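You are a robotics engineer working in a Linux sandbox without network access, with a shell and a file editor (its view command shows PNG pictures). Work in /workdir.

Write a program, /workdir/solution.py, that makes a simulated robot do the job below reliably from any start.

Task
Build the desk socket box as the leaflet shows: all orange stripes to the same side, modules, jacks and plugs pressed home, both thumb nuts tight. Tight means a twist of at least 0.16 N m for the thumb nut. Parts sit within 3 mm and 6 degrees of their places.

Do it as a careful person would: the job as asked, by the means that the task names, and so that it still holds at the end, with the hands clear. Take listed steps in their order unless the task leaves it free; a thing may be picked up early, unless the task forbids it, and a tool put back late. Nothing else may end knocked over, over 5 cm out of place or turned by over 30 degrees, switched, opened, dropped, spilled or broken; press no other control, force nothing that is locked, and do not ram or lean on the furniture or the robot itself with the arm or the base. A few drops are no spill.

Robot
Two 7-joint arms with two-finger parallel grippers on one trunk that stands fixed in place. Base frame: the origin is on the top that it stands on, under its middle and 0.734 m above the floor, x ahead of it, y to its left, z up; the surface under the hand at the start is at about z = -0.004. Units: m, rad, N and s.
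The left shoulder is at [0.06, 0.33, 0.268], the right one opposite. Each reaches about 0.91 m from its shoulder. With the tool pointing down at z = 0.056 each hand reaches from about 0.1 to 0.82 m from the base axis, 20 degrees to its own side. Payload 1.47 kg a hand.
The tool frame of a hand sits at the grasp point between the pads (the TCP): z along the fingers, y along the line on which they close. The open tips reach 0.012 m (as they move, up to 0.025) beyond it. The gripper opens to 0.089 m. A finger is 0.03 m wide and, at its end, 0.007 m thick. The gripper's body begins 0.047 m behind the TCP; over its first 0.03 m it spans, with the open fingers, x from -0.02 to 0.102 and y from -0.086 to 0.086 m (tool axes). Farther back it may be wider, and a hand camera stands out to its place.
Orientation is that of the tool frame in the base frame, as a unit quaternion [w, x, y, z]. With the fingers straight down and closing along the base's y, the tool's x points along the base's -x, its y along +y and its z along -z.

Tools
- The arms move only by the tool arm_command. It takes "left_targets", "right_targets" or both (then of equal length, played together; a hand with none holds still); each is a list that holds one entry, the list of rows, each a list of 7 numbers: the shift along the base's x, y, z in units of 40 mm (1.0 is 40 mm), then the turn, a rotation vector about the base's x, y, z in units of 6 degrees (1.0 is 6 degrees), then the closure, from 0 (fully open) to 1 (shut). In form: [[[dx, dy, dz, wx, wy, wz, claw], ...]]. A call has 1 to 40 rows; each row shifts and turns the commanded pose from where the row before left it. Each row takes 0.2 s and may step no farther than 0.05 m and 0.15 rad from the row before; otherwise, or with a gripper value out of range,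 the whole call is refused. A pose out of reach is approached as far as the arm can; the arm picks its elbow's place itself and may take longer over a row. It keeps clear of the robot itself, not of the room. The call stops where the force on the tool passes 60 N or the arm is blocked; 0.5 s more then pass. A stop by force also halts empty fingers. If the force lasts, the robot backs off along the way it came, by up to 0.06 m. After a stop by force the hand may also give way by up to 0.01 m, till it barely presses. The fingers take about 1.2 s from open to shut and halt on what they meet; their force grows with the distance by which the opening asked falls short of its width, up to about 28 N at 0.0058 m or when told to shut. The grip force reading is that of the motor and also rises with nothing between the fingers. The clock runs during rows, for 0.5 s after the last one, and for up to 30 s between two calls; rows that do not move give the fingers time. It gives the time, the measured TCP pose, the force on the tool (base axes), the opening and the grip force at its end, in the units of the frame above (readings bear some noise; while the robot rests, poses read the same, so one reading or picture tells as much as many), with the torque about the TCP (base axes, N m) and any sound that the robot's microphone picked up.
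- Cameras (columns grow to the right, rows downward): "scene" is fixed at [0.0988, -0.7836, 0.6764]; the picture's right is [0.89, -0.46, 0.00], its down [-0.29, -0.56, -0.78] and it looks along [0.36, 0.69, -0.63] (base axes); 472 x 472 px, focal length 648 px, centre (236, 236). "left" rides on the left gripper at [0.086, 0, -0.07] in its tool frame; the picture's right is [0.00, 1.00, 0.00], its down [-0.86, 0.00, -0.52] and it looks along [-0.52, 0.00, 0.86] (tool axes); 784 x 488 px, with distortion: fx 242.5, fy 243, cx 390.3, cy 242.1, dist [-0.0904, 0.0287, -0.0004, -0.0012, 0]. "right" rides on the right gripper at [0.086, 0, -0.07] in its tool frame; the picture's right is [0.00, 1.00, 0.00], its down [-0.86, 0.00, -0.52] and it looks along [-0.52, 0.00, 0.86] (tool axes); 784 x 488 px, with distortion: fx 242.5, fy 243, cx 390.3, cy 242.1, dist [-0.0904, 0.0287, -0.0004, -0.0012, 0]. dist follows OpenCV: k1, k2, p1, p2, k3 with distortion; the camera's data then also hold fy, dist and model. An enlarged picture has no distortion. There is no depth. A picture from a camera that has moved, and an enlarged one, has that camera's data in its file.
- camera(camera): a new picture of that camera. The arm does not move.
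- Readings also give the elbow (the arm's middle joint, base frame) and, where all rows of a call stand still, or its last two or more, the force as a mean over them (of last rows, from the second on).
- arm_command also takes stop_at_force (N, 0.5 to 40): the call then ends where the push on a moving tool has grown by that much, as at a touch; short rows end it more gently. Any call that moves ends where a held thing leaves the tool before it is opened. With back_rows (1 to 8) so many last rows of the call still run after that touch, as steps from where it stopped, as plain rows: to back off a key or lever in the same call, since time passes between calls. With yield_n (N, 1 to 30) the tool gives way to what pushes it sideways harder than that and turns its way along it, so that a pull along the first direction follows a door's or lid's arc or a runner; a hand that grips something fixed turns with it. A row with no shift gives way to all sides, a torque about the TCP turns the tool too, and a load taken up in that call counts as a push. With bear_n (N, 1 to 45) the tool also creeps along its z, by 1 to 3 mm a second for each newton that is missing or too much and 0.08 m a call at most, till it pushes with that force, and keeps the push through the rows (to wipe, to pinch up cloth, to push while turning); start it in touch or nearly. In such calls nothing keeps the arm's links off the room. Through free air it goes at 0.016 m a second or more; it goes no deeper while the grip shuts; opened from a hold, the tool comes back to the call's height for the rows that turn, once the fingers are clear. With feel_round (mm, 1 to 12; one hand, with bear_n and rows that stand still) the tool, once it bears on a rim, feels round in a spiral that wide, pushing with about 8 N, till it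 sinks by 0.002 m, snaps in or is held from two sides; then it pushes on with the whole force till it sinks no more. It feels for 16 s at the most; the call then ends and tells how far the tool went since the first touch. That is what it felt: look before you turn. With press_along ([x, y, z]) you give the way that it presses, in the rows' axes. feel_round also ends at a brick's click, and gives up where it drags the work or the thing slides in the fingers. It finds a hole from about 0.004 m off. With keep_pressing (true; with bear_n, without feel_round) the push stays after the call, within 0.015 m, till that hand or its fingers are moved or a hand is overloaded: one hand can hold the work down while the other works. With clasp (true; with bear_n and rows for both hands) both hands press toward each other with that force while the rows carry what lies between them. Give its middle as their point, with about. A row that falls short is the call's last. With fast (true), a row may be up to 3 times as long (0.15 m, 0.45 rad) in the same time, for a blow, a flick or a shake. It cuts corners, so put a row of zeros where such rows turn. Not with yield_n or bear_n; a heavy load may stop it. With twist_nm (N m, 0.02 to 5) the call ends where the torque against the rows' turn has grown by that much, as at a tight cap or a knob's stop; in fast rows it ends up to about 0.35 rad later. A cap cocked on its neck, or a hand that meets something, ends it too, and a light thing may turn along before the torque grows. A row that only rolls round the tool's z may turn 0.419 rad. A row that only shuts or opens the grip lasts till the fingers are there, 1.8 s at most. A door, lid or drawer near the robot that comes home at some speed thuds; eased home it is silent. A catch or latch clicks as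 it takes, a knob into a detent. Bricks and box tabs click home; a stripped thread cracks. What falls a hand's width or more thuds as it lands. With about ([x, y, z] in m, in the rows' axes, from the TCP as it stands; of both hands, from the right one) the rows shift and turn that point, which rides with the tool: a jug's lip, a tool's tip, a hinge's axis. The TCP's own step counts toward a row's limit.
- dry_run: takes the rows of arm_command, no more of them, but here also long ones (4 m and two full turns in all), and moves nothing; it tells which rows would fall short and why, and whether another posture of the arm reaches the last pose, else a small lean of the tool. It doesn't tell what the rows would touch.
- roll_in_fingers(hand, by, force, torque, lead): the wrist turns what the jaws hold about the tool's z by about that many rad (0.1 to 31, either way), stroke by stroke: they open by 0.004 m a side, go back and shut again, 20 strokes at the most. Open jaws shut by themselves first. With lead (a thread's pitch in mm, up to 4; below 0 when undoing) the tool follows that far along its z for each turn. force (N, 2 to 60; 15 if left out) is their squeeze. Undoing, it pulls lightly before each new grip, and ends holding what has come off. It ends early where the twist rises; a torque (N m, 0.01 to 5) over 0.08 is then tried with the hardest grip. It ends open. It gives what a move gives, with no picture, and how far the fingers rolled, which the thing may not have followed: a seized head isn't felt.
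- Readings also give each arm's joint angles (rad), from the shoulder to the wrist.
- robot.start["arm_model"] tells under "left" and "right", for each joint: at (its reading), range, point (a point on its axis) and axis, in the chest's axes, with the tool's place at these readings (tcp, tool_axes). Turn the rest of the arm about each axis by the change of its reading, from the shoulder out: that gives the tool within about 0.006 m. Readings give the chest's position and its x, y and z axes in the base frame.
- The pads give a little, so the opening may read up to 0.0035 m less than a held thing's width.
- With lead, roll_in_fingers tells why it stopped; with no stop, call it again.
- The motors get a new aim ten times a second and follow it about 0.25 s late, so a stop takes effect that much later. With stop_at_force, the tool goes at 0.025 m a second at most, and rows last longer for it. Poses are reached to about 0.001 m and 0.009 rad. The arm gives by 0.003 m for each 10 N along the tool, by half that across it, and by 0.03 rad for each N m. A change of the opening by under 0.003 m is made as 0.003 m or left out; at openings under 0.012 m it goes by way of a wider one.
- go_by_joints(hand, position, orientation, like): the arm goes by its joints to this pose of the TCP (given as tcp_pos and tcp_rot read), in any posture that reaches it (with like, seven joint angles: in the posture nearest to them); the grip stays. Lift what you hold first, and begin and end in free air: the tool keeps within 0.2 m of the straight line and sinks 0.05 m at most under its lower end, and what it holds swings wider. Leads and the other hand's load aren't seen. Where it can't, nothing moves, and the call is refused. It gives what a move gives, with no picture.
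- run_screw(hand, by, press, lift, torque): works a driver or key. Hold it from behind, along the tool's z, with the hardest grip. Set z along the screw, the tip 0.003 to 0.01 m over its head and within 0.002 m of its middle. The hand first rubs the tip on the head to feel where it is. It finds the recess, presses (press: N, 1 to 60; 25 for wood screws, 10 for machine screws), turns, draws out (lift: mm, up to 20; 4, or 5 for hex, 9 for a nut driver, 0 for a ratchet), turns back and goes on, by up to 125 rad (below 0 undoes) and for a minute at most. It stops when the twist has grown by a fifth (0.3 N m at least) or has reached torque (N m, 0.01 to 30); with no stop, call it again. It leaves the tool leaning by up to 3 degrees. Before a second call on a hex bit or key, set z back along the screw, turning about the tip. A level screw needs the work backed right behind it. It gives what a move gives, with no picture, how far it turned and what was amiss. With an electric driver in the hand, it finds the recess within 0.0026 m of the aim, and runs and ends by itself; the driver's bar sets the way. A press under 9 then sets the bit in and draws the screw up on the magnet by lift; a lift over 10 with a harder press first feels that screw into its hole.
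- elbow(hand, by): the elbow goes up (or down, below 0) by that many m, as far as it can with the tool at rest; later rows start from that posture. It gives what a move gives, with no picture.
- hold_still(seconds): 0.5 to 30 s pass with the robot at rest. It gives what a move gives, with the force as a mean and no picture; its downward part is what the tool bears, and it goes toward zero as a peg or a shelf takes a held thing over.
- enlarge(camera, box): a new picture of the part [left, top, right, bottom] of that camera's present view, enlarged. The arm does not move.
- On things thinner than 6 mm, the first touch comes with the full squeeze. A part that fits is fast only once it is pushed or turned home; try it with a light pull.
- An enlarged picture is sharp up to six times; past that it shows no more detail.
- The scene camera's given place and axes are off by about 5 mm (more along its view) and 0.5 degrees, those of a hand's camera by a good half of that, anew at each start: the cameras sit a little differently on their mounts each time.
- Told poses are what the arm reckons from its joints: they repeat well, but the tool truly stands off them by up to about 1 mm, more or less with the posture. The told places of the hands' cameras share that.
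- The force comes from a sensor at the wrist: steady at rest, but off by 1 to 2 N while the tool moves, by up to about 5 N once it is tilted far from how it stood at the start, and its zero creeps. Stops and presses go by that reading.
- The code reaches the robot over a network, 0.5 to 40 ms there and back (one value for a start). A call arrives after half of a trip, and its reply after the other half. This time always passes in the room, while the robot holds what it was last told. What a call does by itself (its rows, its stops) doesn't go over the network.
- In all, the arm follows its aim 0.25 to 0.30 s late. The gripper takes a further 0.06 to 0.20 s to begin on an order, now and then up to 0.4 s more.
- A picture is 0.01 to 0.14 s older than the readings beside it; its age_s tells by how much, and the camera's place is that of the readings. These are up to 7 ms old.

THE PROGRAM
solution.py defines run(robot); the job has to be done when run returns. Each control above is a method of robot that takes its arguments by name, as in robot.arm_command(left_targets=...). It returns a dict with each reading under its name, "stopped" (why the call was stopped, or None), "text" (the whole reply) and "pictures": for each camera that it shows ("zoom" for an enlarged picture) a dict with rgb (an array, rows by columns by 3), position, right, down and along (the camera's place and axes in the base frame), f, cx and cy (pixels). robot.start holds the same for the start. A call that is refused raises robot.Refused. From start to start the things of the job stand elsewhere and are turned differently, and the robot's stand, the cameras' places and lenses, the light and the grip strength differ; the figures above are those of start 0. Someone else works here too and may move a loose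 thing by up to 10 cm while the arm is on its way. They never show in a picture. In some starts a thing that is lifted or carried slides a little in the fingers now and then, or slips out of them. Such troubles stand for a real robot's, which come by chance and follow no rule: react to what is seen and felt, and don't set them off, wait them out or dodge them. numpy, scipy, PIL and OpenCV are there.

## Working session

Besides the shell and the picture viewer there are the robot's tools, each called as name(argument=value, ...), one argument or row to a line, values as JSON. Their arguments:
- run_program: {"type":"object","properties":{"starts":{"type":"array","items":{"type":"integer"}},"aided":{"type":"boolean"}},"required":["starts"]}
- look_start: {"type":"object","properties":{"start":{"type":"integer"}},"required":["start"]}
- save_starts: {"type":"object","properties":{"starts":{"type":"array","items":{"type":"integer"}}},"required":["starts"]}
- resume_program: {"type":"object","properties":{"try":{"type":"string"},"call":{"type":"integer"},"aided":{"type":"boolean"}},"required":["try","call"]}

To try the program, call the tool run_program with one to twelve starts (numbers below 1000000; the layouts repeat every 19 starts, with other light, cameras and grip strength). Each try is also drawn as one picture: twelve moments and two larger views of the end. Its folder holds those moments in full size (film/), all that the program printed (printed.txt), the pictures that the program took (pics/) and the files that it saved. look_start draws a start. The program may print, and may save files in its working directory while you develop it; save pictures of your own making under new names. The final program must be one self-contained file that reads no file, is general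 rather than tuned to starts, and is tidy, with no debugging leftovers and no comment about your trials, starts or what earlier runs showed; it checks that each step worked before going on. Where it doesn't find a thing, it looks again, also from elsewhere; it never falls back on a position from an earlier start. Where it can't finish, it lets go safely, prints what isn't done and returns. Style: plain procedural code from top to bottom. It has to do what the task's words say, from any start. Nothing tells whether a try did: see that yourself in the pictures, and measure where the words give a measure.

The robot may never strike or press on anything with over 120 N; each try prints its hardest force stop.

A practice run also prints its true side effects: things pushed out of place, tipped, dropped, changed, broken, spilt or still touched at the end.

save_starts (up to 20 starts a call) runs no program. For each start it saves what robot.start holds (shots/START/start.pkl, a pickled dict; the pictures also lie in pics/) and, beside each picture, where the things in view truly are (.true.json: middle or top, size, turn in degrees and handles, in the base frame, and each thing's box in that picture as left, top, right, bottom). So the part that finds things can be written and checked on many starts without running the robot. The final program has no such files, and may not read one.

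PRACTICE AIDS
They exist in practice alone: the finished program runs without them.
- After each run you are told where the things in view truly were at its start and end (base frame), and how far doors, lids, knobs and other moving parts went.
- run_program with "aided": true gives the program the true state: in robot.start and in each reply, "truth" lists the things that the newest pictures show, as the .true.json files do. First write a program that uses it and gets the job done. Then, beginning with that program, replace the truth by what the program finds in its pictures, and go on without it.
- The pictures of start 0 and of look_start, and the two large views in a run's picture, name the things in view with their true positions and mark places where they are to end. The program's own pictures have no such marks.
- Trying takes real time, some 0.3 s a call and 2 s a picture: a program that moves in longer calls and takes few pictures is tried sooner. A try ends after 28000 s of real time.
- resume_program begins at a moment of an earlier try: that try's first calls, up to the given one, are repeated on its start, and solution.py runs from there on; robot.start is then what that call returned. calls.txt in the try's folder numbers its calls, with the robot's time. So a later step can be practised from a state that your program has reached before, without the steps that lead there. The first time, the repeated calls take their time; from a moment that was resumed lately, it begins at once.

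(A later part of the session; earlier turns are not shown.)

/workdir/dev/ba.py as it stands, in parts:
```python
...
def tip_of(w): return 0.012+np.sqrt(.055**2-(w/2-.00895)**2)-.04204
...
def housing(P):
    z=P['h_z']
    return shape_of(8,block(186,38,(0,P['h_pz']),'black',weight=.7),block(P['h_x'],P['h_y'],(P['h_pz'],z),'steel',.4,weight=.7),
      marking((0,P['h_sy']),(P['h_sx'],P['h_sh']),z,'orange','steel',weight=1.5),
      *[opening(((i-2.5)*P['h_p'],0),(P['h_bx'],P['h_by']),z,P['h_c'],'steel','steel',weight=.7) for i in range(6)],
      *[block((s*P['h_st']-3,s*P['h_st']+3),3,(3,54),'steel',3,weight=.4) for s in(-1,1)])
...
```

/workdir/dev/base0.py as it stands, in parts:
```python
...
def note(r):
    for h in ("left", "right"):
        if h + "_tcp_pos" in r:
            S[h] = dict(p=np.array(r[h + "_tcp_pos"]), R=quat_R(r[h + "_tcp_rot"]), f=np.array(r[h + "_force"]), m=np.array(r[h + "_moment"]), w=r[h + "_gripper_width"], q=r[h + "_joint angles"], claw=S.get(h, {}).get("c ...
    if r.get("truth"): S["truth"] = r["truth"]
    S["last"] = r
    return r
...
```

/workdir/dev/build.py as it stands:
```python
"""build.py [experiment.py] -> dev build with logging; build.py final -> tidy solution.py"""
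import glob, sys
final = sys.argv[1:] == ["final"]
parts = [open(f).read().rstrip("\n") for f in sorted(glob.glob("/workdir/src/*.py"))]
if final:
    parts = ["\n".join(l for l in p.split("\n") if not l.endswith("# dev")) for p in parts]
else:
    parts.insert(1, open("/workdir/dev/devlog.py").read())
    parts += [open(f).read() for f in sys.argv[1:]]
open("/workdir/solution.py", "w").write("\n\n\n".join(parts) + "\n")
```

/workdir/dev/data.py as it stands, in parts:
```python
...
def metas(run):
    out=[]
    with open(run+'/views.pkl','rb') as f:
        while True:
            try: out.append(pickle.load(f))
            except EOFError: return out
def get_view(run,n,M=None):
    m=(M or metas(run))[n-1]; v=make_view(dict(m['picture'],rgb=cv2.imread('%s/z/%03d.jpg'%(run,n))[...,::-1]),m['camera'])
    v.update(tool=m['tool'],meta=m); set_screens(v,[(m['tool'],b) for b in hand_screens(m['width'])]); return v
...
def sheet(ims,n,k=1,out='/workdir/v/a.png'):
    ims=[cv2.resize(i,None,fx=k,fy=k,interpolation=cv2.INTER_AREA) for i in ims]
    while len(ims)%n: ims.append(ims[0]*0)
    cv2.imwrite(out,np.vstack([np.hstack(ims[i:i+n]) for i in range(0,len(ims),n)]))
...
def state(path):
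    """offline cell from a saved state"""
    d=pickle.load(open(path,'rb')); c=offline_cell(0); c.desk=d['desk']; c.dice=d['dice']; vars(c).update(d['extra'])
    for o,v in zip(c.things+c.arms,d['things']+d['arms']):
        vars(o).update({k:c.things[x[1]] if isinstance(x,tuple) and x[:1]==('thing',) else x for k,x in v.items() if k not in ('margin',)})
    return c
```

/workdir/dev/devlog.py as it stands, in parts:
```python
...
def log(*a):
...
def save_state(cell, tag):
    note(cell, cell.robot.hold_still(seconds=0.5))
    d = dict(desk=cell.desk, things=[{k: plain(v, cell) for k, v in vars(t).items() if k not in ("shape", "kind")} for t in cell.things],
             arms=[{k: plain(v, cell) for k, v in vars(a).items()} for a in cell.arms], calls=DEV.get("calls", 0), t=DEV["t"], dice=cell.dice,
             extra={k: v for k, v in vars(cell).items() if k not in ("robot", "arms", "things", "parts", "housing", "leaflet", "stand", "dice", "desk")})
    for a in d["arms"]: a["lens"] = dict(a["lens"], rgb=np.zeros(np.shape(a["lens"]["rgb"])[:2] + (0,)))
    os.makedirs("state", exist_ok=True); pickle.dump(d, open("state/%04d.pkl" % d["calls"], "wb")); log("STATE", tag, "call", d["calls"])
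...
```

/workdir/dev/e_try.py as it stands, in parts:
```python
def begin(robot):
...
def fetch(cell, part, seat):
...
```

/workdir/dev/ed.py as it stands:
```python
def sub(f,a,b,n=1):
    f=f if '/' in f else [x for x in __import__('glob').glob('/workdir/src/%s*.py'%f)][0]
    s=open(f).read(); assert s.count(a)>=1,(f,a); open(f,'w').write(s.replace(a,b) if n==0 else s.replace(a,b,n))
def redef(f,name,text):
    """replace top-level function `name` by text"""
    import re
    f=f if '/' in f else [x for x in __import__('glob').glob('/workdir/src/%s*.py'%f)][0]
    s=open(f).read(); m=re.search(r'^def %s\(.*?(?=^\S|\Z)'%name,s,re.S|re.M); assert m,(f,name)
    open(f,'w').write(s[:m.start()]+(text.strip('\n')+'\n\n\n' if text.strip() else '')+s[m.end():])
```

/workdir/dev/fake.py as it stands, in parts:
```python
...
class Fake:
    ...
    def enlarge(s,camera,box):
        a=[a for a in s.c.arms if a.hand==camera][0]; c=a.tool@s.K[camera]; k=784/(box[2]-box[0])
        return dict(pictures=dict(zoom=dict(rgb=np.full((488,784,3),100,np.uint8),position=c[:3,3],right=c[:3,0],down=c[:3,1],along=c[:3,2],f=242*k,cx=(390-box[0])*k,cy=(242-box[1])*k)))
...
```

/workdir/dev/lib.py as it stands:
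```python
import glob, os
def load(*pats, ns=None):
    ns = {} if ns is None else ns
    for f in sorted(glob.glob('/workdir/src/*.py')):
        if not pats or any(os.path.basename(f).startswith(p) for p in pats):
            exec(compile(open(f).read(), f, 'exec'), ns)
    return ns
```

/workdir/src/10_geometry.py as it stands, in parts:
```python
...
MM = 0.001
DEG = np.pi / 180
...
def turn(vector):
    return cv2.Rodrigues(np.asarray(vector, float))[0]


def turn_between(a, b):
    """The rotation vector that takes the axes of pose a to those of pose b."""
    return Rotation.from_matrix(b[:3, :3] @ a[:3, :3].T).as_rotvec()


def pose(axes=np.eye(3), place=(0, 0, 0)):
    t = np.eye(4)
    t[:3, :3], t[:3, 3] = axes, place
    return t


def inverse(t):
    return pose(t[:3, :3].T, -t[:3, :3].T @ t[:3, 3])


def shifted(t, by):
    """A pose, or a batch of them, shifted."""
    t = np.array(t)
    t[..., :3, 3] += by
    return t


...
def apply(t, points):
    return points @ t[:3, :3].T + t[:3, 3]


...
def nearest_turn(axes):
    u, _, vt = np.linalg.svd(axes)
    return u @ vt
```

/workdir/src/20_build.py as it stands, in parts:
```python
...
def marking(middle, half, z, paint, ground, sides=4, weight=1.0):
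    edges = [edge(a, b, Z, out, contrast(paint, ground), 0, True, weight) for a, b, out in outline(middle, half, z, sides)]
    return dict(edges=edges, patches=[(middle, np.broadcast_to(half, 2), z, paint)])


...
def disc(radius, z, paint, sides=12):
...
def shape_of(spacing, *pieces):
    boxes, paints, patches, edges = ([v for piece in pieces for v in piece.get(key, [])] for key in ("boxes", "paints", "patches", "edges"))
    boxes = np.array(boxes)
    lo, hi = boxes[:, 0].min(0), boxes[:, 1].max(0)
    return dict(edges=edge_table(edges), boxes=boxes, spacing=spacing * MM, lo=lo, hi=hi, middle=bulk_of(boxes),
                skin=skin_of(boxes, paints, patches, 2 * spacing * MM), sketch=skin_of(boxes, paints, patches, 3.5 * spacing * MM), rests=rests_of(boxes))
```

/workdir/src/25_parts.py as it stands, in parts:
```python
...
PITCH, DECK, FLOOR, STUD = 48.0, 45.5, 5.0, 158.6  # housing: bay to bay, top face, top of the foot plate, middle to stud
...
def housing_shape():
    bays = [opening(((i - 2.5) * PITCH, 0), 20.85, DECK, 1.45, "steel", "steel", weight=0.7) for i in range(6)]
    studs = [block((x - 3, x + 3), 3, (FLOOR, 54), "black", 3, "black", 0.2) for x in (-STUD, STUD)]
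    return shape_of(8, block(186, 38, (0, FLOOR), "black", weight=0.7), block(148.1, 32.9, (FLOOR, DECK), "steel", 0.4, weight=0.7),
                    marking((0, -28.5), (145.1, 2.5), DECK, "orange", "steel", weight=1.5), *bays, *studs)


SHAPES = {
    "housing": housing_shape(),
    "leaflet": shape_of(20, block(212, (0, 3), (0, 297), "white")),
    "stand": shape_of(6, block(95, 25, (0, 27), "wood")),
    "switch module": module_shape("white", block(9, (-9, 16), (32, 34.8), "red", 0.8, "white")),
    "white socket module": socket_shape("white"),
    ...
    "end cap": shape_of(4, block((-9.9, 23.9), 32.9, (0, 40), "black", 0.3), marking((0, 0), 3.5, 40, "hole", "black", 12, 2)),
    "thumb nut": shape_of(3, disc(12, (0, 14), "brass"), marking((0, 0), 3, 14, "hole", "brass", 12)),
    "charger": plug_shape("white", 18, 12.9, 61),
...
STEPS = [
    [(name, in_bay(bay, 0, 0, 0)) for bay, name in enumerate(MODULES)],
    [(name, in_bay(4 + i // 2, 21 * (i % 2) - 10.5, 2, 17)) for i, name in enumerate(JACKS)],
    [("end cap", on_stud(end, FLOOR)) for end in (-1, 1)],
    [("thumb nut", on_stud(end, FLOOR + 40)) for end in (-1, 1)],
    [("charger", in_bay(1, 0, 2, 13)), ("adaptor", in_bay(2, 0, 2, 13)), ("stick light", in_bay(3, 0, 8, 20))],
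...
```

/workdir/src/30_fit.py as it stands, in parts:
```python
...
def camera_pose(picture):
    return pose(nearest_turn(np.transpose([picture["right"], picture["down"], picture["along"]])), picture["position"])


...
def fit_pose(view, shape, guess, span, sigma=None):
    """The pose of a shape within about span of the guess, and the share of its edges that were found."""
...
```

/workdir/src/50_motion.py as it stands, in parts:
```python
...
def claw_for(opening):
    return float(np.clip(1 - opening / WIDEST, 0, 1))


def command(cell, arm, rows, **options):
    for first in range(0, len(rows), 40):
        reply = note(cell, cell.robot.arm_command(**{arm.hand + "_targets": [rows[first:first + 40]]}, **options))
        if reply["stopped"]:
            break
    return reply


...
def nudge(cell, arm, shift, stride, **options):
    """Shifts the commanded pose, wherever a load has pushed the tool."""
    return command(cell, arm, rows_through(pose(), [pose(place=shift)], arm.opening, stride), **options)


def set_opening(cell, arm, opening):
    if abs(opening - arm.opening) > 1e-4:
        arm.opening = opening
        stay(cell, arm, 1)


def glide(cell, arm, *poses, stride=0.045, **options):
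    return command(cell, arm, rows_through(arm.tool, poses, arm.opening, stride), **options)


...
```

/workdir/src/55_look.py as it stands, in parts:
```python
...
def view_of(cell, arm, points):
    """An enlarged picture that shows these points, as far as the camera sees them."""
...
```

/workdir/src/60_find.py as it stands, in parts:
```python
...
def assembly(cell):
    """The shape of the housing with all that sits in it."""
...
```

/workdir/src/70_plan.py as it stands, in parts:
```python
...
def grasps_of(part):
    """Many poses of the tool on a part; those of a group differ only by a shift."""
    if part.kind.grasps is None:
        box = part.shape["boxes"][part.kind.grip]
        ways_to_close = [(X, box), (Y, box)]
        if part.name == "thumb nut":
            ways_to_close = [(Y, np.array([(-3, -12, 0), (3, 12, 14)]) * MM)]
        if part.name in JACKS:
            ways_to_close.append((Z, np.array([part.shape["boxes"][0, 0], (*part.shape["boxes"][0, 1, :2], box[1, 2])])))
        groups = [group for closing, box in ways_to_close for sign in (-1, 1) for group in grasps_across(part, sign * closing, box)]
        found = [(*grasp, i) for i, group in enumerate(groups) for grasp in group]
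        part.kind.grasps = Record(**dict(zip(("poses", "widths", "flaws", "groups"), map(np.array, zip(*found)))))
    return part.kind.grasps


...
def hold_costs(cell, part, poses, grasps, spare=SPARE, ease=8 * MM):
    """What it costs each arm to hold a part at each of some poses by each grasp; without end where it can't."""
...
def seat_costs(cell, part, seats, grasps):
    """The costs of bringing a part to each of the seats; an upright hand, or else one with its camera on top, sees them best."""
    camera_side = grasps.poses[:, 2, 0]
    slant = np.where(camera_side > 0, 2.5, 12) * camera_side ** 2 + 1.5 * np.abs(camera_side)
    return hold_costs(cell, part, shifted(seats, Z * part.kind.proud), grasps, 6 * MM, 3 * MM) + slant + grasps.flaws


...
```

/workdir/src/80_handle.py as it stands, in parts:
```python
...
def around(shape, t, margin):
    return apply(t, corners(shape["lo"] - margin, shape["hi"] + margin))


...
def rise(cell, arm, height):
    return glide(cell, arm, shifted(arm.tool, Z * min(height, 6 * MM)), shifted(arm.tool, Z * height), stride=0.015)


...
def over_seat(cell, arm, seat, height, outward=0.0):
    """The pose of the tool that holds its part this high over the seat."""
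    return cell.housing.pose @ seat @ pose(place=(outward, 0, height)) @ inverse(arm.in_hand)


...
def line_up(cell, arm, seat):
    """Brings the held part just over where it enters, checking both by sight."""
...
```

View /workdir/v/a.png

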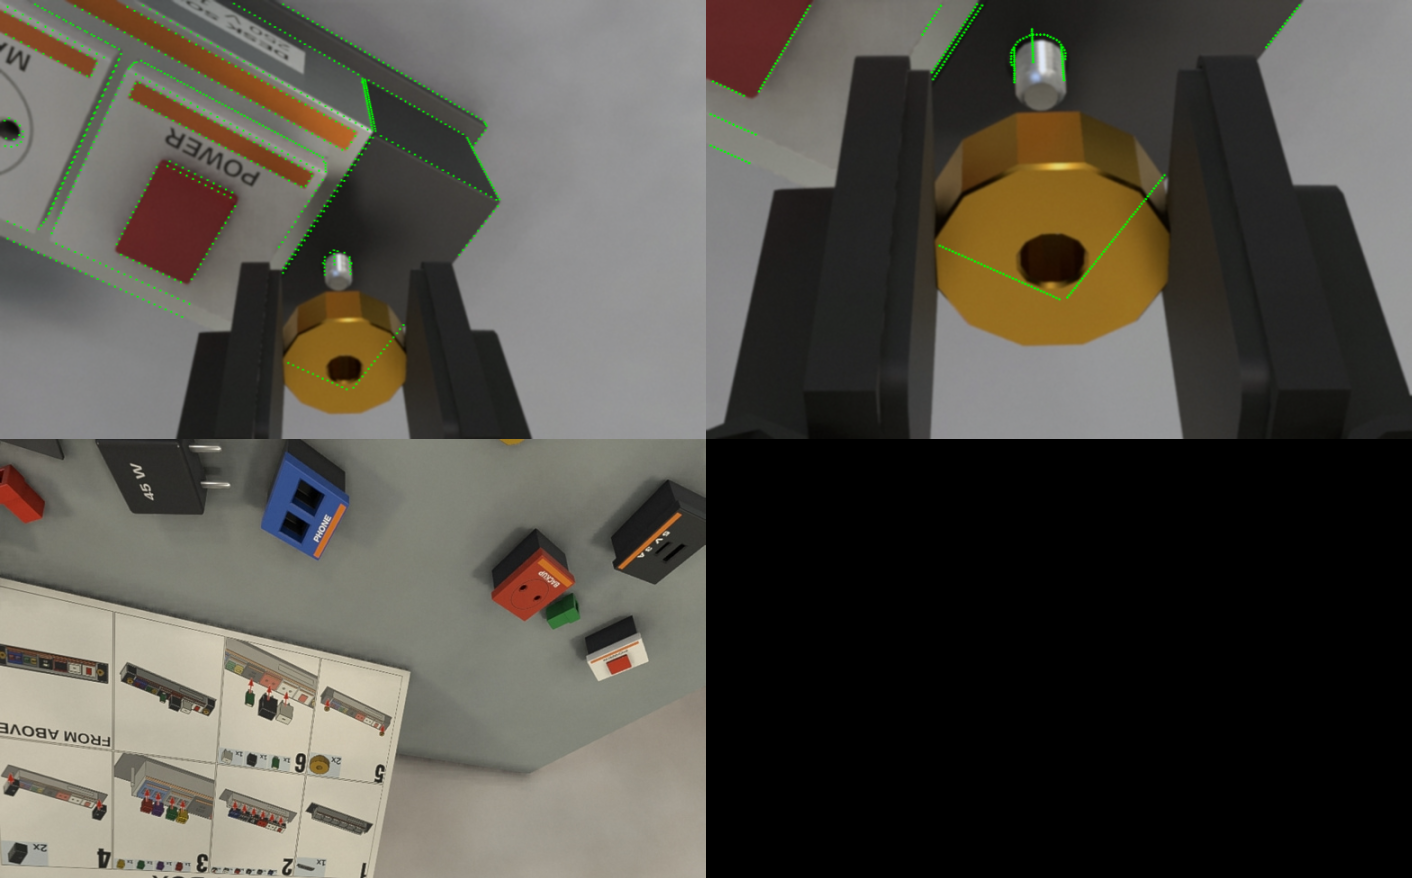

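```bash
cd /workdir && python3 - <<'E'
exec(open('dev/ed.py').read())
sub('25','shape_of(3, disc(12, (0, 14), "brass"), marking((0, 0), 3, 14, "hole", "brass", 12))','shape_of(3, disc(12.25, (6, 14), "brass"), disc(6.5, (0, 6), "brass"), marking((0, 0), 3.3, 14, "hole", "brass", 12))')
sub('25','''(FLOOR, 54), "black", 3, "black", 0.2)''','''(FLOOR, 54), "steel", 3, "grey", 0.4)''')
sub('70','np.array([(-3, -12, 0), (3, 12, 14)])','np.array([(-3, -12.25, 6), (3, 12.25, 14)])')
sub('70','''    return hold_costs(cell, part, shifted(seats''','''    if part.name == "thumb nut":  # it is turned about the tool's own axis
        slant = np.where(np.abs(camera_side) + np.abs(grasps.poses[:, 0, 3]) < 1e-4, 0, np.inf)
    return hold_costs(cell, part, shifted(seats''')
E
cat > dev/e_nut.py <<'E'
def scene_zoom(cell, point, name, half=30):
    st = pickle.load(open("/workdir/shots/1/start.pkl", "rb"))["pictures"]["scene"]
    c = apply(inverse(camera_pose(st)), point); u, v = c[:2] / c[2] * st["f"] + 236
    p = cell.robot.enlarge(camera="scene", box=[int(u - half), int(v - half), int(u + half), int(v + half)])["pictures"]["zoom"]
    cv2.imwrite(name + ".jpg", np.asarray(p["rgb"])[..., ::-1])
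def run(robot):
    try:
        cell = begin(robot)
        name, seat = STEPS[3][0]
        part = [p for p in cell.parts if p.name == name and not p.seated][0]
        arm, seat = fetch(cell, part, seat)
        seat = pose(nearest_turn(seat[:3, :3]), seat[:3, 3])
        line_up(cell, arm, seat); cell.seat = seat
        save_state(cell, "over " + name)
        log(arm.in_hand[:3, 3] / MM, tip_of(arm.width) / MM, arm.q)
        scene_zoom(cell, (arm.tool @ arm.in_hand)[:3, 3], "s1", 39)
        rel = lambda: (inverse(cell.housing.pose @ seat) @ arm.tool @ arm.in_hand)[:3, 3] / MM
        glide(cell, arm, over_seat(cell, arm, seat, 0), stride=1.2 * MM, stop_at_force=5)
        log("touch", rel(), arm.force, arm.moment)
        save_state(cell, "touch")
        arm.held = None
        for i in range(8):
            r = note(cell, cell.robot.roll_in_fingers(hand=arm.hand, by=6.3, force=20, torque=0.22, lead=1.0))
            log("rolled", rel(), arm.force, arm.moment, arm.width, arm.q[6], r["stopped"])
            view_of(cell, arm, around(part.shape, cell.housing.pose @ seat, 0.012))
            if "twist" in r["text"] or r["stopped"]: break
        scene_zoom(cell, (arm.tool @ arm.in_hand)[:3, 3], "s2", 39)
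    except Exception: log(traceback.format_exc())
E
python3 dev/build.py dev/e_try.py dev/e_nut.py
```

```text
(no output)
```

resume_program(
  try="020_start1",
  call=560,
)

```text
start 1: the program ran to its end; ended at 855 s after 0 calls; force stops 0; side effects: none; picture: runs/021_start1/film.png
truly, at the start (base frame, m): socket housing middle [0.335, -0.025, 0.026], turned -101.0 degrees; end cap middle [0.086, -0.188, 0.019], turned -5.0 degrees; end cap middle [0.161, -0.197, 0.019], turned -3.0 degrees; switch module middle [0.293, 0.284, 0.017], turned 110.0 degrees; socket module middle [0.204, 0.065, 0.015], turned -52.0 degrees; socket module middle [0.372, 0.437, 0.015], turned -97.0 degrees; charging module middle [0.556, 0.492, 0.015], turned 1.0 degrees; data module middle [0.368, 0.245, 0.015], turned 2.0 degrees; phone module middle [0.455, 0.218, 0.015], turned -120.0 degrees; network jack middle [0.597, 0.283, 0.007], turned 143.0 degrees; network jack middle [0.503, 0.375, 0.007], turned 51.0 degrees; network jack middle [0.125, 0.004, 0.007], turned -27.0 degrees; network jack middle [0.503, 0.138, 0.007], turned -63.0 degrees; tablet charger middle [0.429, -0.076, 0.012], turned -165.0 degrees; power adaptor middle [0.277, -0.294, 0.014], turned 64.0 degrees; stick light middle [0.384, -0.334, 0.038], turned -92.0 degrees
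truly, at the end (base frame, m): socket housing middle [0.339, -0.024, 0.026], turned -101.0 degrees; end cap middle [0.308, -0.188, 0.025], turned -101.0 degrees; end cap middle [0.37, 0.139, 0.025], turned 80.0 degrees; switch module middle [0.361, 0.094, 0.039], turned -101.0 degrees; socket module middle [0.343, -0.001, 0.037], turned -101.0 degrees; charging module middle [0.334, -0.048, 0.037], turned -101.0 degrees; data module middle [0.325, -0.095, 0.037], turned -101.0 degrees; phone module middle [0.316, -0.142, 0.037], turned -101.0 degrees; network jack middle [0.329, -0.085, 0.05], turned -101.0 degrees; network jack middle [0.325, -0.106, 0.05], turned 79.0 degrees; network jack middle [0.32, -0.132, 0.05], turned -101.0 degrees; network jack middle [0.316, -0.152, 0.056], turned -101.0 degrees; tablet charger middle [0.429, -0.076, 0.012], turned -165.0 degrees; power adaptor middle [0.277, -0.294, 0.014], turned 64.0 degrees; stick light middle [0.384, -0.334, 0.038], turned -92.0 degrees; thumb nut middle [0.152, -0.128, 0.006], turned 163.0 degrees
```

```bash
cd /workdir && dev/L 021 60 400
```

```text
 0.0 Traceback (most recent call last):
 File "solution.py", line 1772, in run
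 cell = begin(robot)
 File "solution.py", line 1710, in begin
 cell = resumed(robot)
 File "solution.py", line 76, in resumed
 raise RuntimeError("no state for %s" % st["time"])
RuntimeError: no state for 854.6
```

```bash
cd /workdir && cat > dev/S <<'E'
#!/usr/bin/env python3
"""S run: the saved states with the call numbers to resume from"""
import sys, glob
for r in sorted(glob.glob('/workdir/runs/%s*' % sys.argv[1])):
    calls = {l.split()[1]: l.split()[0] for l in open(r + '/calls.txt') if 'hold_still' in l}
    print(r.split('/')[-1], '; '.join('%s %s' % (' '.join(l.split()[2:-2]), calls.get(l.split()[0])) for l in open(r + '/log.txt') if ' STATE ' in l and (len(sys.argv) < 3 or sys.argv[2] in l)))
E
chmod +x dev/S; dev/S 020
```

```text
020_start1 over end cap 509; done end cap 514; over end cap 554; done end cap 558; over thumb nut 574
```

resume_program(
  try="020_start1",
  call=558,
)

```text
start 1: the program ran to its end; ended at 1123 s after 57 calls; force stops 0; side effects: none; picture: runs/022_start1/film.png
truly, at the start (base frame, m): socket housing middle [0.335, -0.025, 0.026], turned -101.0 degrees; end cap middle [0.086, -0.188, 0.019], turned -5.0 degrees; end cap middle [0.161, -0.197, 0.019], turned -3.0 degrees; switch module middle [0.293, 0.284, 0.017], turned 110.0 degrees; socket module middle [0.204, 0.065, 0.015], turned -52.0 degrees; socket module middle [0.372, 0.437, 0.015], turned -97.0 degrees; charging module middle [0.556, 0.492, 0.015], turned 1.0 degrees; data module middle [0.368, 0.245, 0.015], turned 2.0 degrees; phone module middle [0.455, 0.218, 0.015], turned -120.0 degrees; network jack middle [0.597, 0.283, 0.007], turned 143.0 degrees; network jack middle [0.503, 0.375, 0.007], turned 51.0 degrees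; network jack middle [0.125, 0.004, 0.007], turned -27.0 degrees; network jack middle [0.503, 0.138, 0.007], turned -63.0 degrees; tablet charger middle [0.429, -0.076, 0.012], turned -165.0 degrees; power adaptor middle [0.277, -0.294, 0.014], turned 64.0 degrees; stick light middle [0.384, -0.334, 0.038], turned -92.0 degrees
truly, at the end (base frame, m): socket housing middle [0.339, -0.026, 0.026], turned -101.0 degrees; end cap middle [0.307, -0.189, 0.025], turned -102.0 degrees; end cap middle [0.371, 0.137, 0.025], turned 79.0 degrees; switch module middle [0.362, 0.092, 0.039], turned -101.0 degrees; socket module middle [0.353, 0.045, 0.037], turned -101.0 degrees; socket module middle [0.344, -0.003, 0.037], turned -101.0 degrees; charging module middle [0.335, -0.05, 0.037], turned -101.0 degrees; data module middle [0.326, -0.097, 0.037], turned -101.0 degrees; phone module middle [0.316, -0.144, 0.037], turned -101.0 degrees; network jack middle [0.33, -0.087, 0.05], turned -101.0 degrees; network jack middle [0.326, -0.108, 0.05], turned 79.0 degrees; network jack middle [0.32, -0.134, 0.05], turned -101.0 degrees; network jack middle [0.316, -0.154, 0.056], turned -101.0 degrees; tablet charger middle [0.429, -0.076, 0.012], turned -165.0 degrees; power adaptor middle [0.277, -0.294, 0.014], turned 64.0 degrees; stick light middle [0.384, -0.334, 0.038], turned -92.0 degrees
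```

```bash
cd /workdir && dev/L 022 60 400
```

```text
 0.0 RESUMED /workdir/runs/020_start1/state/0560.pkl 849.2 849.2
 850.2 plan thumb nut 8.3188 direct inf here 1.9566 there 1.6278
 855.4 inspect thumb nut -> thumb nut 0.9259 [-0.237 -0.182 0.648] [ 0.075 -0.322 -88.988]
 860.5 gripped thumb nut 24.6 of 24.5 off [ 0.04 -0.284 -0.818] [-0.104 -0.115 -0.034] [0.2 0.7 0.6] 28.1
 861.9 load thumb nut 0.845 [ 0.192 -0.083 0.794] [ 0.187 0.168 -0.315]
 866.8 load thumb nut 0.825 [ 0.058 0.003 -0.085] [-0.037 -0.233 -0.196]
 872.1 >> stopped in row 15 TOUCH
 872.1 put down thumb nut True 1.416 [-0.3 0.6 0.2]
 874.1 plan thumb nut 3.8578 direct 3.8578 here 2.23 there 1.5285
 886.2 inspect thumb nut -> thumb nut 0.9364 [0.267 0.808 1.061] [ -0.319 -1.023 -179.605]
 892.6 gripped thumb nut 23.8 of 24.5 off [ 0.48 -0.044 0.791] [0.239 0.26 0.28 ] [ 0. -1. 0.2] 28.4
 894.1 load thumb nut 0.7644 [ 0.148 -0.005 0.576] [-0.029 -0.233 -0.259]
 897.3 load thumb nut 0.86 [-0.017 -0.018 0.018] [ 0.04 -0.021 -0.299]
 897.3 seat seen 0.7287 [ 0.111 -1.689 0.537] 0.9891
 898.1 load thumb nut 0.8647 [-0.037 -0.005 0.033] [ 0.033 -0.012 -0.314]
 898.1 seat seen 0.6692 [ 0.286 -0.025 0.172] 0.3117
 901.0 STATE over thumb nut call 599
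 901.0 [-0.116 -0.038 31.528] 24.8808 [ 0.939 0.445 0.045 1.873 -0.021 0.817 -0.421]
 902.9 >> stopped in row 7 TOUCH
 902.9 touch [ 1.011 -0.039 9.832] [ 0. -0.9 0.5] [0.14 0.04 0. ]
 903.9 STATE touch call 602
 923.0 >> fingers rolled: 6.301 | strokes: 3
 923.0 rolled [-0.717 0.499 9.735] [ 0.5 -0.9 0. ] [0.13 0.07 0. ] 0.0371 2.595 None
 978.6 >> fingers rolled: 6.301 | strokes: 9
 978.6 rolled [-1.489 0.64 9.234] [ 0.9 -0.8 -0.4] [0.12 0.14 0. ] 0.0359 2.234 None
1006.2 >> fingers rolled: 6.301 | strokes: 3
1006.2 rolled [-0.134 0.968 8.241] [ 0.6 -0.7 -0.1] [0.11 0.09 0.01] 0.0359 2.512 None
1033.8 >> fingers rolled: 6.301 | strokes: 3
1033.8 rolled [-1.422 0.199 7.243] [ 0.8 -0.3 -0.2] [0.05 0.12 0. ] 0.0359 2.669 None
1061.1 >> fingers rolled: 6.301 | strokes: 3
1061.1 rolled [-1.07 -0.38 6.444] [ 0.5 -0.6 -0.3] [0.09 0.08 0.01] 0.0359 2.684 None
1088.7 >> fingers rolled: 6.301 | strokes: 3
1088.7 rolled [-0.517 -0.05 5.547] [ 0.6 -0.8 -0.4] [0.12 0.09 0.01] 0.0359 2.698 None
1122.7 >> fingers rolled: 3.543 | strokes: 4 | stopped: the twist at the wrist rose to the torque asked for
1122.7 rolled [-1.846 -0.819 4.651] [ 1. -0.9 -0.5] [0.13 0.16 0. ] 0.0359 0.318 the twist at the wrist rose to the torque asked for
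```

```bash
cd /workdir && python3 - <<'E'
exec(open('dev/data.py').read())
r='runs/022_start1'; M=metas(r); n=len(M)
ims=[cv2.imread('%s/z/%03d.jpg'%(r,k)) for k in (n-7,n-6,n-4,n-2,n-1,n)]
s=[cv2.resize(cv2.imread(r+'/s%d.jpg'%i),(488,488)) for i in (1,2)]
s=[np.pad(x,((0,0),(0,296),(0,0))) for x in s]
sheet(ims+s,3,0.62)
E
```

```text
(no output)
```

View /workdir/v/a.png

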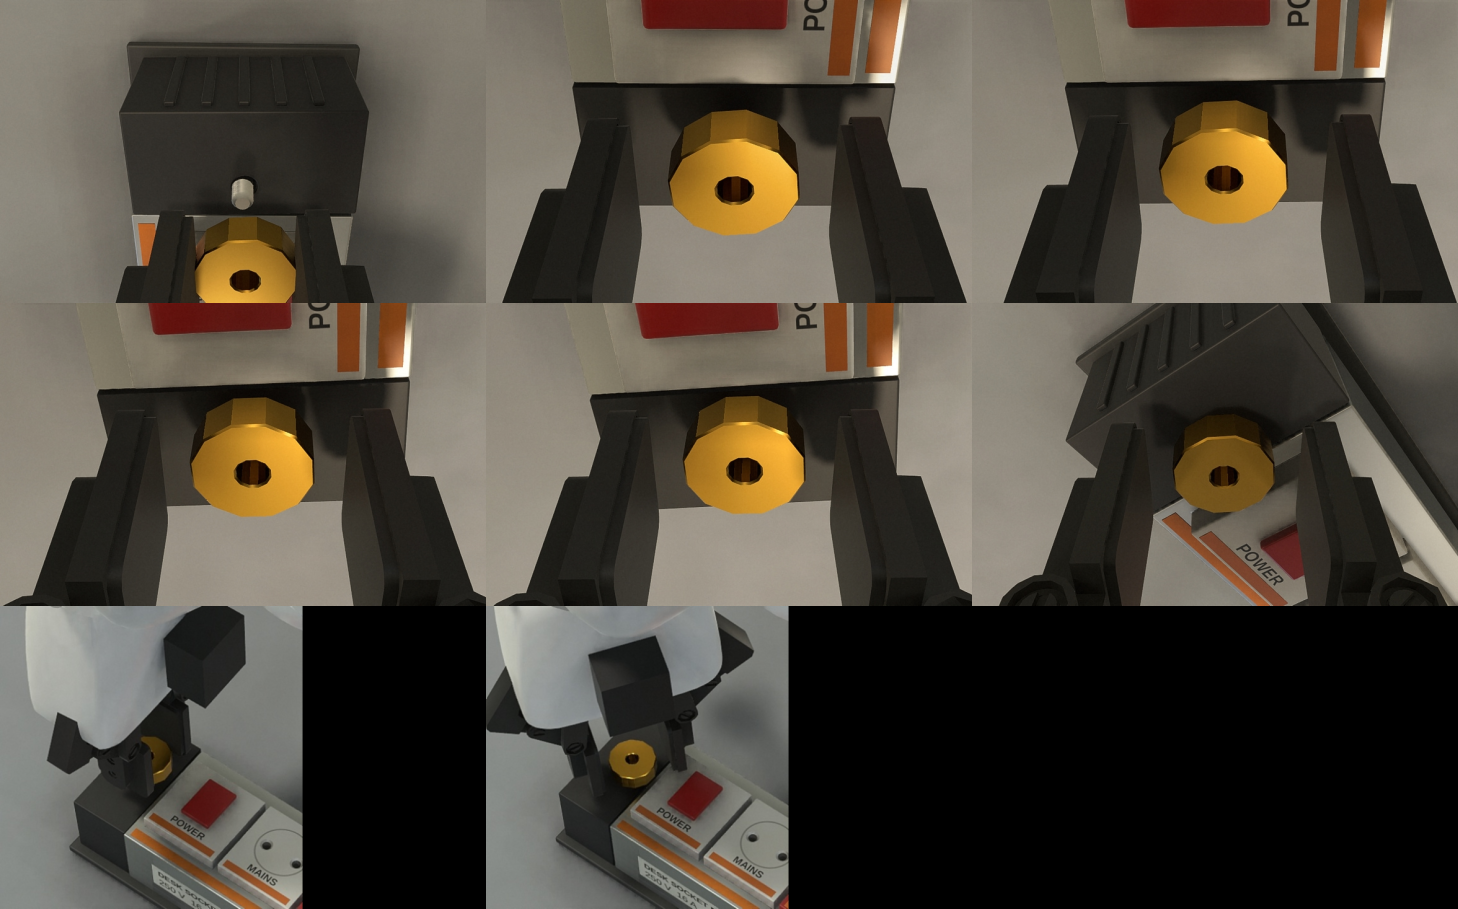

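```bash
cd /workdir && python3 - <<'E'
exec(open('dev/data.py').read())
r='runs/022_start1'; M=metas(r); n=len(M); c=state(sorted(glob.glob(r+'/state/*.pkl'))[-1]); seat=STEPS[3][0][1]
nut=SHAPES['thumb nut']
for k in range(n-6,n+1):
    v=get_view(r,k,M); H=c.housing.pose
    sh=dict(assembly(c),middle=seat[:3,3],spacing=1.5*MM)
    H,s=fit_pose(v,sh,H,(4*MM,4*MM,0.5*MM,0,0,2*DEG),(4*MM,4*MM,.2*MM,0,0,2*DEG))
    best=max((fit_pose(v,nut,H@seat@pose(turn(Z*a*DEG),Z*z*MM),(1*MM,1*MM,2*MM,0,0,6*DEG),(3*MM,3*MM,5*MM,.005,.005,.3)) for a in (0,10,20) for z in (2,5,8)),key=lambda f:f[1])
    rel=inverse(H@seat)@best[0]
    print(k,round(s,2),round(best[1],2),rel[:3,3]/MM, 'in tool',(inverse(v['tool'])@best[0])[:3,3]/MM)
E
grep -i -e nut -e knob -e went runs/022_start1/printed.txt | head; python3 - <<'E'
import json,glob
for f in glob.glob('/workdir/shots/*/pics/*.true.json')[:57]:
    d=json.load(open(f)); d=d if isinstance(d,list) else d.get('things',d)
    for t in d:
        if 'nut' in t['name']: print(f[15:],{k:v for k,v in t.items() if k!='name'}); break
E
```

```text
13 0.74 0.87 [-1.754  0.122  7.054] in tool [ 1.678 -0.022 33.528]
14 0.72 0.88 [-1.79   0.151  6.09 ] in tool [ 1.123  0.077 34.062]
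15 0.74 0.87 [-1.727  0.239  5.044] in tool [ 2.843 -0.941 34.206]
16 0.73 0.89 [-1.845  0.217  4.19 ] in tool [ 1.409  0.382 34.085]
17 0.73 0.91 [-1.755  0.265  3.116] in tool [ 2.097  0.131 34.37 ]
18 0.72 0.94 [-1.784  0.304  2.211] in tool [ 2.63   0.543 34.33 ]
19 0.7 0.91 [ 1.355 -0.996  1.69 ] in tool [ 1.744 -0.513 33.991]
13/pics/000_scene.true.json {'centre': [0.195, -0.189, 0.003], 'size': [0.025, 0.024, 0.014], 'yaw': 145.0, 'tilt': 0, 'foot_top_z': [-0.004, 0.01], 'box': [319, 200, 327, 208]}
13/pics/000_right.true.json {'centre': [0.195, -0.189, 0.003], 'size': [0.025, 0.024, 0.014], 'yaw': 145.0, 'tilt': 0, 'foot_top_z': [-0.004, 0.01]}
13/pics/000_left.true.json {'centre': [0.195, -0.189, 0.003], 'size': [0.025, 0.024, 0.014], 'yaw': 145.0, 'tilt': 0, 'foot_top_z': [-0.004, 0.01]}
0/pics/000_scene.true.json {'centre': [0.299, 0.154, 0.003], 'size': [0.025, 0.024, 0.014], 'yaw': 39.0, 'tilt': 0, 'foot_top_z': [-0.004, 0.01], 'box': [86, 191, 101, 204]}
0/pics/000_right.true.json {'centre': [0.299, 0.154, 0.003], 'size': [0.025, 0.024, 0.014], 'yaw': 39.0, 'tilt': 0, 'foot_top_z': [-0.004, 0.01]}
0/pics/000_left.true.json {'centre': [0.299, 0.154, 0.003], 'size': [0.025, 0.024, 0.014], 'yaw': 39.0, 'tilt': 0, 'foot_top_z': [-0.004, 0.01], 'box': [417, 13, 442, 45]}
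10/pics/000_scene.true.json {'centre': [0.22, -0.296, 0.002], 'size': [0.025, 0.024, 0.014], 'yaw': 166.0, 'tilt': 0, 'foot_top_z': [-0.005, 0.009], 'box': [236, 257, 246, 267]}
10/pics/000_right.true.json {'centre': [0.22, -0.296, 0.002], 'size': [0.025, 0.024, 0.014], 'yaw': 166.0, 'tilt': 0, 'foot_top_z': [-0.005, 0.009], 'box': [480, 15, 501, 40]}
10/pics/000_left.true.json {'centre': [0.22, -0.296, 0.002], 'size': [0.025, 0.024, 0.014], 'yaw': 166.0, 'tilt': 0, 'foot_top_z': [-0.005, 0.009]}
```

```bash
cd /workdir && dev/S 022 && python3 - <<'E'
exec(open('dev/ed.py').read())
sub('25','disc(12.25, (6, 14), "brass"), disc(6.5, (0, 6), "brass"), marking((0, 0), 3.3,','disc(12.5, (6, 14), "brass"), disc(6.5, (0, 6), "brass"), marking((0, 0), 3.4,')
sub('70','np.array([(-3, -12.25, 6), (3, 12.25, 14)])','np.array([(-3.2, -12.1, 6), (3.2, 12.1, 14)])')
redef('dev/e_nut.py','run','''
def run(robot):
    try:
        cell = begin(robot)
        arm = [a for a in cell.arms if a.held][0]; part, seat = arm.held, cell.seat
        line_up(cell, arm, seat)
        log(arm.in_hand[:3, 3] / MM, tip_of(arm.width) / MM, arm.q)
        rel = lambda: (inverse(cell.housing.pose @ seat) @ arm.tool @ arm.in_hand)[:3, 3] / MM
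        log("lined", rel())
        glide(cell, arm, over_seat(cell, arm, seat, 10 * MM), over_seat(cell, arm, seat, 0), stride=1.2 * MM, stop_at_force=5)
        log("touch", rel(), arm.force, arm.moment)
        nudge(cell, arm, -Z * 3 * MM, 1.6 * MM); log("push", rel(), arm.force)
        def spin(a, dz=0, step=0.14, **k):
            n = int(abs(a) / step) + 1
            return command(cell, arm, [[0, 0, dz / n / 0.04, 0, 0, -a / n / (6 * DEG), claw_for(arm.opening)]] * n, **k)
        for i in range(4):
            nudge(cell, arm, Z * 6 * MM, 1.6 * MM); log("pull", i, rel(), arm.force)
            nudge(cell, arm, -Z * 6 * MM, 1.6 * MM); log("push", i, rel(), arm.force)
            spin(30 * DEG); log("spun", i, rel(), arm.force, arm.moment)
        nudge(cell, arm, Z * 3 * MM, 1.6 * MM)
        arm.held = None
        save_state(cell, "started")
        set_opening(cell, arm, 0.032); spin(-240 * DEG, step=0.41)
        total = 120
        for i in range(12):
            set_opening(cell, arm, 0); m = arm.moment; t0 = arm.tool
            r = spin(240 * DEG, step=0.41 if total < 1900 else 0.07, twist_nm=0.06); total += 240
            log("stroke", total, rel(), arm.force, arm.moment - m, arm.width, arm.q[6], turn_between(t0, arm.tool) / DEG)
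            if r["stopped"]: break
            set_opening(cell, arm, 0.032); spin(-240 * DEG, step=0.41); nudge(cell, arm, -Z * 0.667 * MM, 2 * MM)
        save_state(cell, "snug")
        for i in range(14):
            t0 = arm.tool; spin(3 * DEG); log("more", turn_between(t0, arm.tool)[2] / DEG, arm.force, arm.moment, arm.width)
        view_of(cell, arm, around(part.shape, cell.housing.pose @ seat, 0.012))
    except Exception: log(traceback.format_exc())
''')
E
python3 dev/build.py dev/e_try.py dev/e_nut.py
```

```text
022_start1 over thumb nut 597; touch 600
```

resume_program(
  try="022_start1",
  call=597,
)

```text
start 1: the program ran to its end; ended at 1005 s after 71 calls; force stops 0; side effects: box nut is still touched; picture: runs/023_start1/film.png
truly, at the start (base frame, m): socket housing middle [0.335, -0.025, 0.026], turned -101.0 degrees; end cap middle [0.086, -0.188, 0.019], turned -5.0 degrees; end cap middle [0.161, -0.197, 0.019], turned -3.0 degrees; switch module middle [0.293, 0.284, 0.017], turned 110.0 degrees; socket module middle [0.204, 0.065, 0.015], turned -52.0 degrees; socket module middle [0.372, 0.437, 0.015], turned -97.0 degrees; charging module middle [0.556, 0.492, 0.015], turned 1.0 degrees; data module middle [0.368, 0.245, 0.015], turned 2.0 degrees; phone module middle [0.455, 0.218, 0.015], turned -120.0 degrees; network jack middle [0.597, 0.283, 0.007], turned 143.0 degrees; network jack middle [0.503, 0.375, 0.007], turned 51.0 degrees; network jack middle [0.125, 0.004, 0.007], turned -27.0 degrees; network jack middle [0.503, 0.138, 0.007], turned -63.0 degrees; tablet charger middle [0.429, -0.076, 0.012], turned -165.0 degrees; power adaptor middle [0.277, -0.294, 0.014], turned 64.0 degrees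; stick light middle [0.384, -0.334, 0.038], turned -92.0 degrees
truly, at the end (base frame, m): socket housing middle [0.339, -0.023, 0.026], turned -101.0 degrees; end cap middle [0.308, -0.187, 0.025], turned -101.0 degrees; end cap middle [0.37, 0.14, 0.025], turned 79.0 degrees; switch module middle [0.362, 0.095, 0.039], turned -101.0 degrees; socket module middle [0.353, 0.048, 0.037], turned -101.0 degrees; socket module middle [0.344, 0.0, 0.037], turned -101.0 degrees; charging module middle [0.335, -0.047, 0.037], turned -101.0 degrees; data module middle [0.326, -0.094, 0.037], turned -101.0 degrees; phone module middle [0.317, -0.141, 0.037], turned -101.0 degrees; network jack middle [0.329, -0.084, 0.05], turned -101.0 degrees; network jack middle [0.326, -0.105, 0.05], turned 79.0 degrees; network jack middle [0.32, -0.131, 0.05], turned -101.0 degrees; network jack middle [0.316, -0.151, 0.056], turned -101.0 degrees; tablet charger middle [0.429, -0.076, 0.012], turned -165.0 degrees; power adaptor middle [0.277, -0.294, 0.014], turned 64.0 degrees; stick light middle [0.384, -0.334, 0.038], turned -92.0 degrees
```

```bash
cd /workdir && dev/L 023 70 200
```

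```text
 0.0 RESUMED /workdir/runs/022_start1/state/0599.pkl 901.0 901.0
 902.7 load thumb nut 0.8779 [-1.224 -0.001 1.276] [-0.044 0.435 -0.27 ]
 902.7 seat seen 0.664 [-0.372 0.301 0.503] -0.1388
 904.6 [-1.273 -0.032 32.805] 24.8808 [ 0.941 0.452 0.045 1.852 -0.024 0.845 -0.407]
 904.6 lined [-0.406 -0.366 12.73 ]
 907.0 >> stopped in row 9 TOUCH
 907.0 touch [0.344 0.121 6.323] [ 0.1 -0.8 0.4] [0.13 0.04 0. ]
 907.9 push [0.344 0.121 6.223] [-1.9 -3.9 5.8]
 909.4 pull 0 [0.558 0.055 9.623] [-0.1 -0.6 -0.1]
 910.7 push 0 [ 0.904 -0.293 6.42 ] [-0.8 -2.5 5. ]
 912.2 spun 0 [ 0.623 -0.292 6.515] [ 0.3 -3.3 5.3] [0.01 0.07 0.03]
 913.5 pull 1 [0.306 2.045 6.417] [-0.1 0.2 -5.7]
 914.8 push 1 [0.339 0.633 6.417] [-2.7 -4.8 3.6]
 916.1 spun 1 [ 0.709 -0.141 6.315] [-1.7 -5.3 3.7] [0.07 0.14 0.03]
 917.5 pull 2 [0.709 1.683 6.515] [ 0.7 0. -6.8]
 918.8 push 2 [0.819 0.957 6.317] [-2.6 -5. 3.5]
 920.1 spun 2 [1.472 0.325 6.216] [-0.5 -4. 3.4] [0.02 0.07 0.03]
 921.4 pull 3 [1.586 2.068 6.316] [ 0.4 -0.1 -6.9]
 922.7 push 3 [1.458 1.032 6.116] [-2.7 -5. 3.6]
 924.0 spun 3 [1.985 0.193 6.215] [-0.5 -3.1 3. ] [-0.02 0.13 0.03]
 925.9 STATE started call 620
 935.7 stroke 360 [2.254 1.211 5.822] [ 1.3 1.2 -2.2] [-0.06 0.07 -0.03] 0.025 1.531 [ -0.19 -0.119 119.868]
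 946.7 stroke 600 [2.225 1.02 5.62 ] [ 0.1 -0.3 0.2] [-0.02 0.06 0. ] 0.025 1.543 [ -0.161 0.111 119.868]
 957.2 stroke 840 [1.287 0.936 4.016] [ 1.1 -3.3 -0.1] [0.04 0. 0.02] 0.0238 1.55 [ -0.126 0.099 119.864]
 966.6 stroke 1080 [1.979 2.051 4.123] [-1.4 -3. 0.5] [ 0.05 -0.04 0. ] 0.025 1.541 [ 0.152 0.22 119.972]
 975.9 stroke 1320 [1.687 1.07 2.618] [ 0.8 -0.8 0. ] [ 0.05 0.02 -0.01] 0.025 1.532 [ -0.074 0.302 120.226]
 985.7 stroke 1560 [1.667 1.106 2.621] [ 0.6 -0.6 -0.1] [ 0.05 0.07 -0.02] 0.0238 1.531 [ 0.171 0.013 120.119]
 994.4 >> stopped in row 9: the torque grew by the amount asked
 994.4 stroke 1800 [-0.213 0.685 2.221] [ 0.5 -0.8 0.4] [-0.01 0.01 -0.01] 0.025 0.108 [ 0.219 -0.114 -151.551]
 995.4 STATE snug call 655
 996.1 more -2.6645 [0.4 0. 0. ] [0.03 0.1 0.01] 0.025
 996.9 more -3.0849 [ 0.4 -0.5 -0.1] [0.09 0.1 0.02] 0.025
 997.6 more -3.0847 [ 0.7 -0.7 0.1] [0.08 0.06 0.01] 0.025
 998.3 more -3.0067 [ 0.9 -0.9 -0.1] [0.11 0.1 0.02] 0.025
 999.0 more -3.1526 [ 0.2 -0.1 0. ] [0.05 0.07 0.02] 0.025
 999.7 more -2.723 [ 0.3 -0.5 0.2] [0.1 0.07 0.03] 0.025
1000.4 more -3.2264 [ 0.9 -0.9 -0.1] [0.1 0.1 0.02] 0.025
1001.1 more -2.6967 [ 0.9 -1. 0.2] [0.14 0.13 0.02] 0.025
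1001.9 more -3.0574 [ 0.4 -0.5 0.2] [0.11 0.12 0.01] 0.025
1002.6 more -3.0331 [ 0.3 -0.7 0.1] [0.1 0.07 0. ] 0.025
1003.3 more -3.0135 [ 0.9 -1.3 0.1] [0.16 0.09 0.02] 0.025
1004.0 more -2.9987 [ 0.4 -0.7 0.2] [0.1 0.06 0.01] 0.025
1004.7 more -2.999 [ 0.1 -0.1 0.4] [0.06 0.07 0.03] 0.025
1005.4 more -3.2166 [ 0.6 -0.8 0.2] [0.12 0.11 0.02] 0.025
```

```bash
cd /workdir && dev/S 023 && python3 - <<'E'
exec(open('dev/ed.py').read())
redef('dev/e_nut.py','run','''
def run(robot):
    try:
        cell = begin(robot)
        arm = cell.arms[1]; seat = cell.seat
        rel = lambda: (inverse(cell.housing.pose @ seat) @ arm.tool @ arm.in_hand)[:3, 3] / MM
        def spin(a, dz=0, step=0.14, **k):
            n = int(abs(a) / step) + 1
            return command(cell, arm, [[0, 0, dz / n / 0.04, 0, 0, -a / n / (6 * DEG), claw_for(arm.opening)]] * n, **k)
        set_opening(cell, arm, 0.032); spin(-180 * DEG, step=0.41); nudge(cell, arm, -Z * 2.5 * MM, 2 * MM)
        for i in range(8):
            set_opening(cell, arm, 0); m = arm.moment; t0 = arm.tool
            r = spin(180 * DEG, twist_nm=0.08)
            log("stroke", rel(), arm.force, m, arm.moment, arm.width, arm.q[6], turn_between(t0, arm.tool)[2] / DEG)
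            if r["stopped"]: break
            set_opening(cell, arm, 0.032); spin(-180 * DEG, step=0.41); nudge(cell, arm, -Z * 0.5 * MM, 2 * MM)
        save_state(cell, "snug")
        for i in range(24):
            t0 = arm.tool; spin(4 * DEG); log("more", turn_between(t0, arm.tool)[2] / DEG, arm.force, arm.moment[2], arm.width)
        set_opening(cell, arm, 0.032); rise(cell, arm, 0.03)
    except Exception: log(traceback.format_exc())
''')
E
python3 dev/build.py dev/e_try.py dev/e_nut.py
```

```text
023_start1 started 618; snug 653
```

resume_program(
  try="023_start1",
  call=653,
)

```text
start 1: the program ran to its end; ended at 1023 s after 33 calls; force stops 0; side effects: none; picture: runs/024_start1/film.png
truly, at the start (base frame, m): socket housing middle [0.335, -0.025, 0.026], turned -101.0 degrees; end cap middle [0.086, -0.188, 0.019], turned -5.0 degrees; end cap middle [0.161, -0.197, 0.019], turned -3.0 degrees; switch module middle [0.293, 0.284, 0.017], turned 110.0 degrees; socket module middle [0.204, 0.065, 0.015], turned -52.0 degrees; socket module middle [0.372, 0.437, 0.015], turned -97.0 degrees; charging module middle [0.556, 0.492, 0.015], turned 1.0 degrees; data module middle [0.368, 0.245, 0.015], turned 2.0 degrees; phone module middle [0.455, 0.218, 0.015], turned -120.0 degrees; network jack middle [0.597, 0.283, 0.007], turned 143.0 degrees; network jack middle [0.503, 0.375, 0.007], turned 51.0 degrees; network jack middle [0.125, 0.004, 0.007], turned -27.0 degrees; network jack middle [0.503, 0.138, 0.007], turned -63.0 degrees; tablet charger middle [0.429, -0.076, 0.012], turned -165.0 degrees; power adaptor middle [0.277, -0.294, 0.014], turned 64.0 degrees; stick light middle [0.384, -0.334, 0.038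], turned -92.0 degrees
truly, at the end (base frame, m): socket housing middle [0.339, -0.023, 0.026], turned -101.0 degrees; end cap middle [0.308, -0.187, 0.025], turned -101.0 degrees; end cap middle [0.371, 0.141, 0.025], turned 79.0 degrees; switch module middle [0.362, 0.095, 0.039], turned -101.0 degrees; socket module middle [0.353, 0.048, 0.037], turned -101.0 degrees; socket module middle [0.344, 0.001, 0.037], turned -101.0 degrees; charging module middle [0.335, -0.047, 0.037], turned -101.0 degrees; data module middle [0.326, -0.094, 0.037], turned -101.0 degrees; phone module middle [0.316, -0.141, 0.037], turned -101.0 degrees; network jack middle [0.329, -0.084, 0.05], turned -101.0 degrees; network jack middle [0.325, -0.104, 0.05], turned 79.0 degrees; network jack middle [0.32, -0.131, 0.05], turned -101.0 degrees; network jack middle [0.316, -0.151, 0.056], turned -101.0 degrees; tablet charger middle [0.429, -0.076, 0.012], turned -165.0 degrees; power adaptor middle [0.277, -0.294, 0.014], turned 64.0 degrees; thumb nut middle [0.369, 0.133, 0.053], turned -4.0 degrees
```

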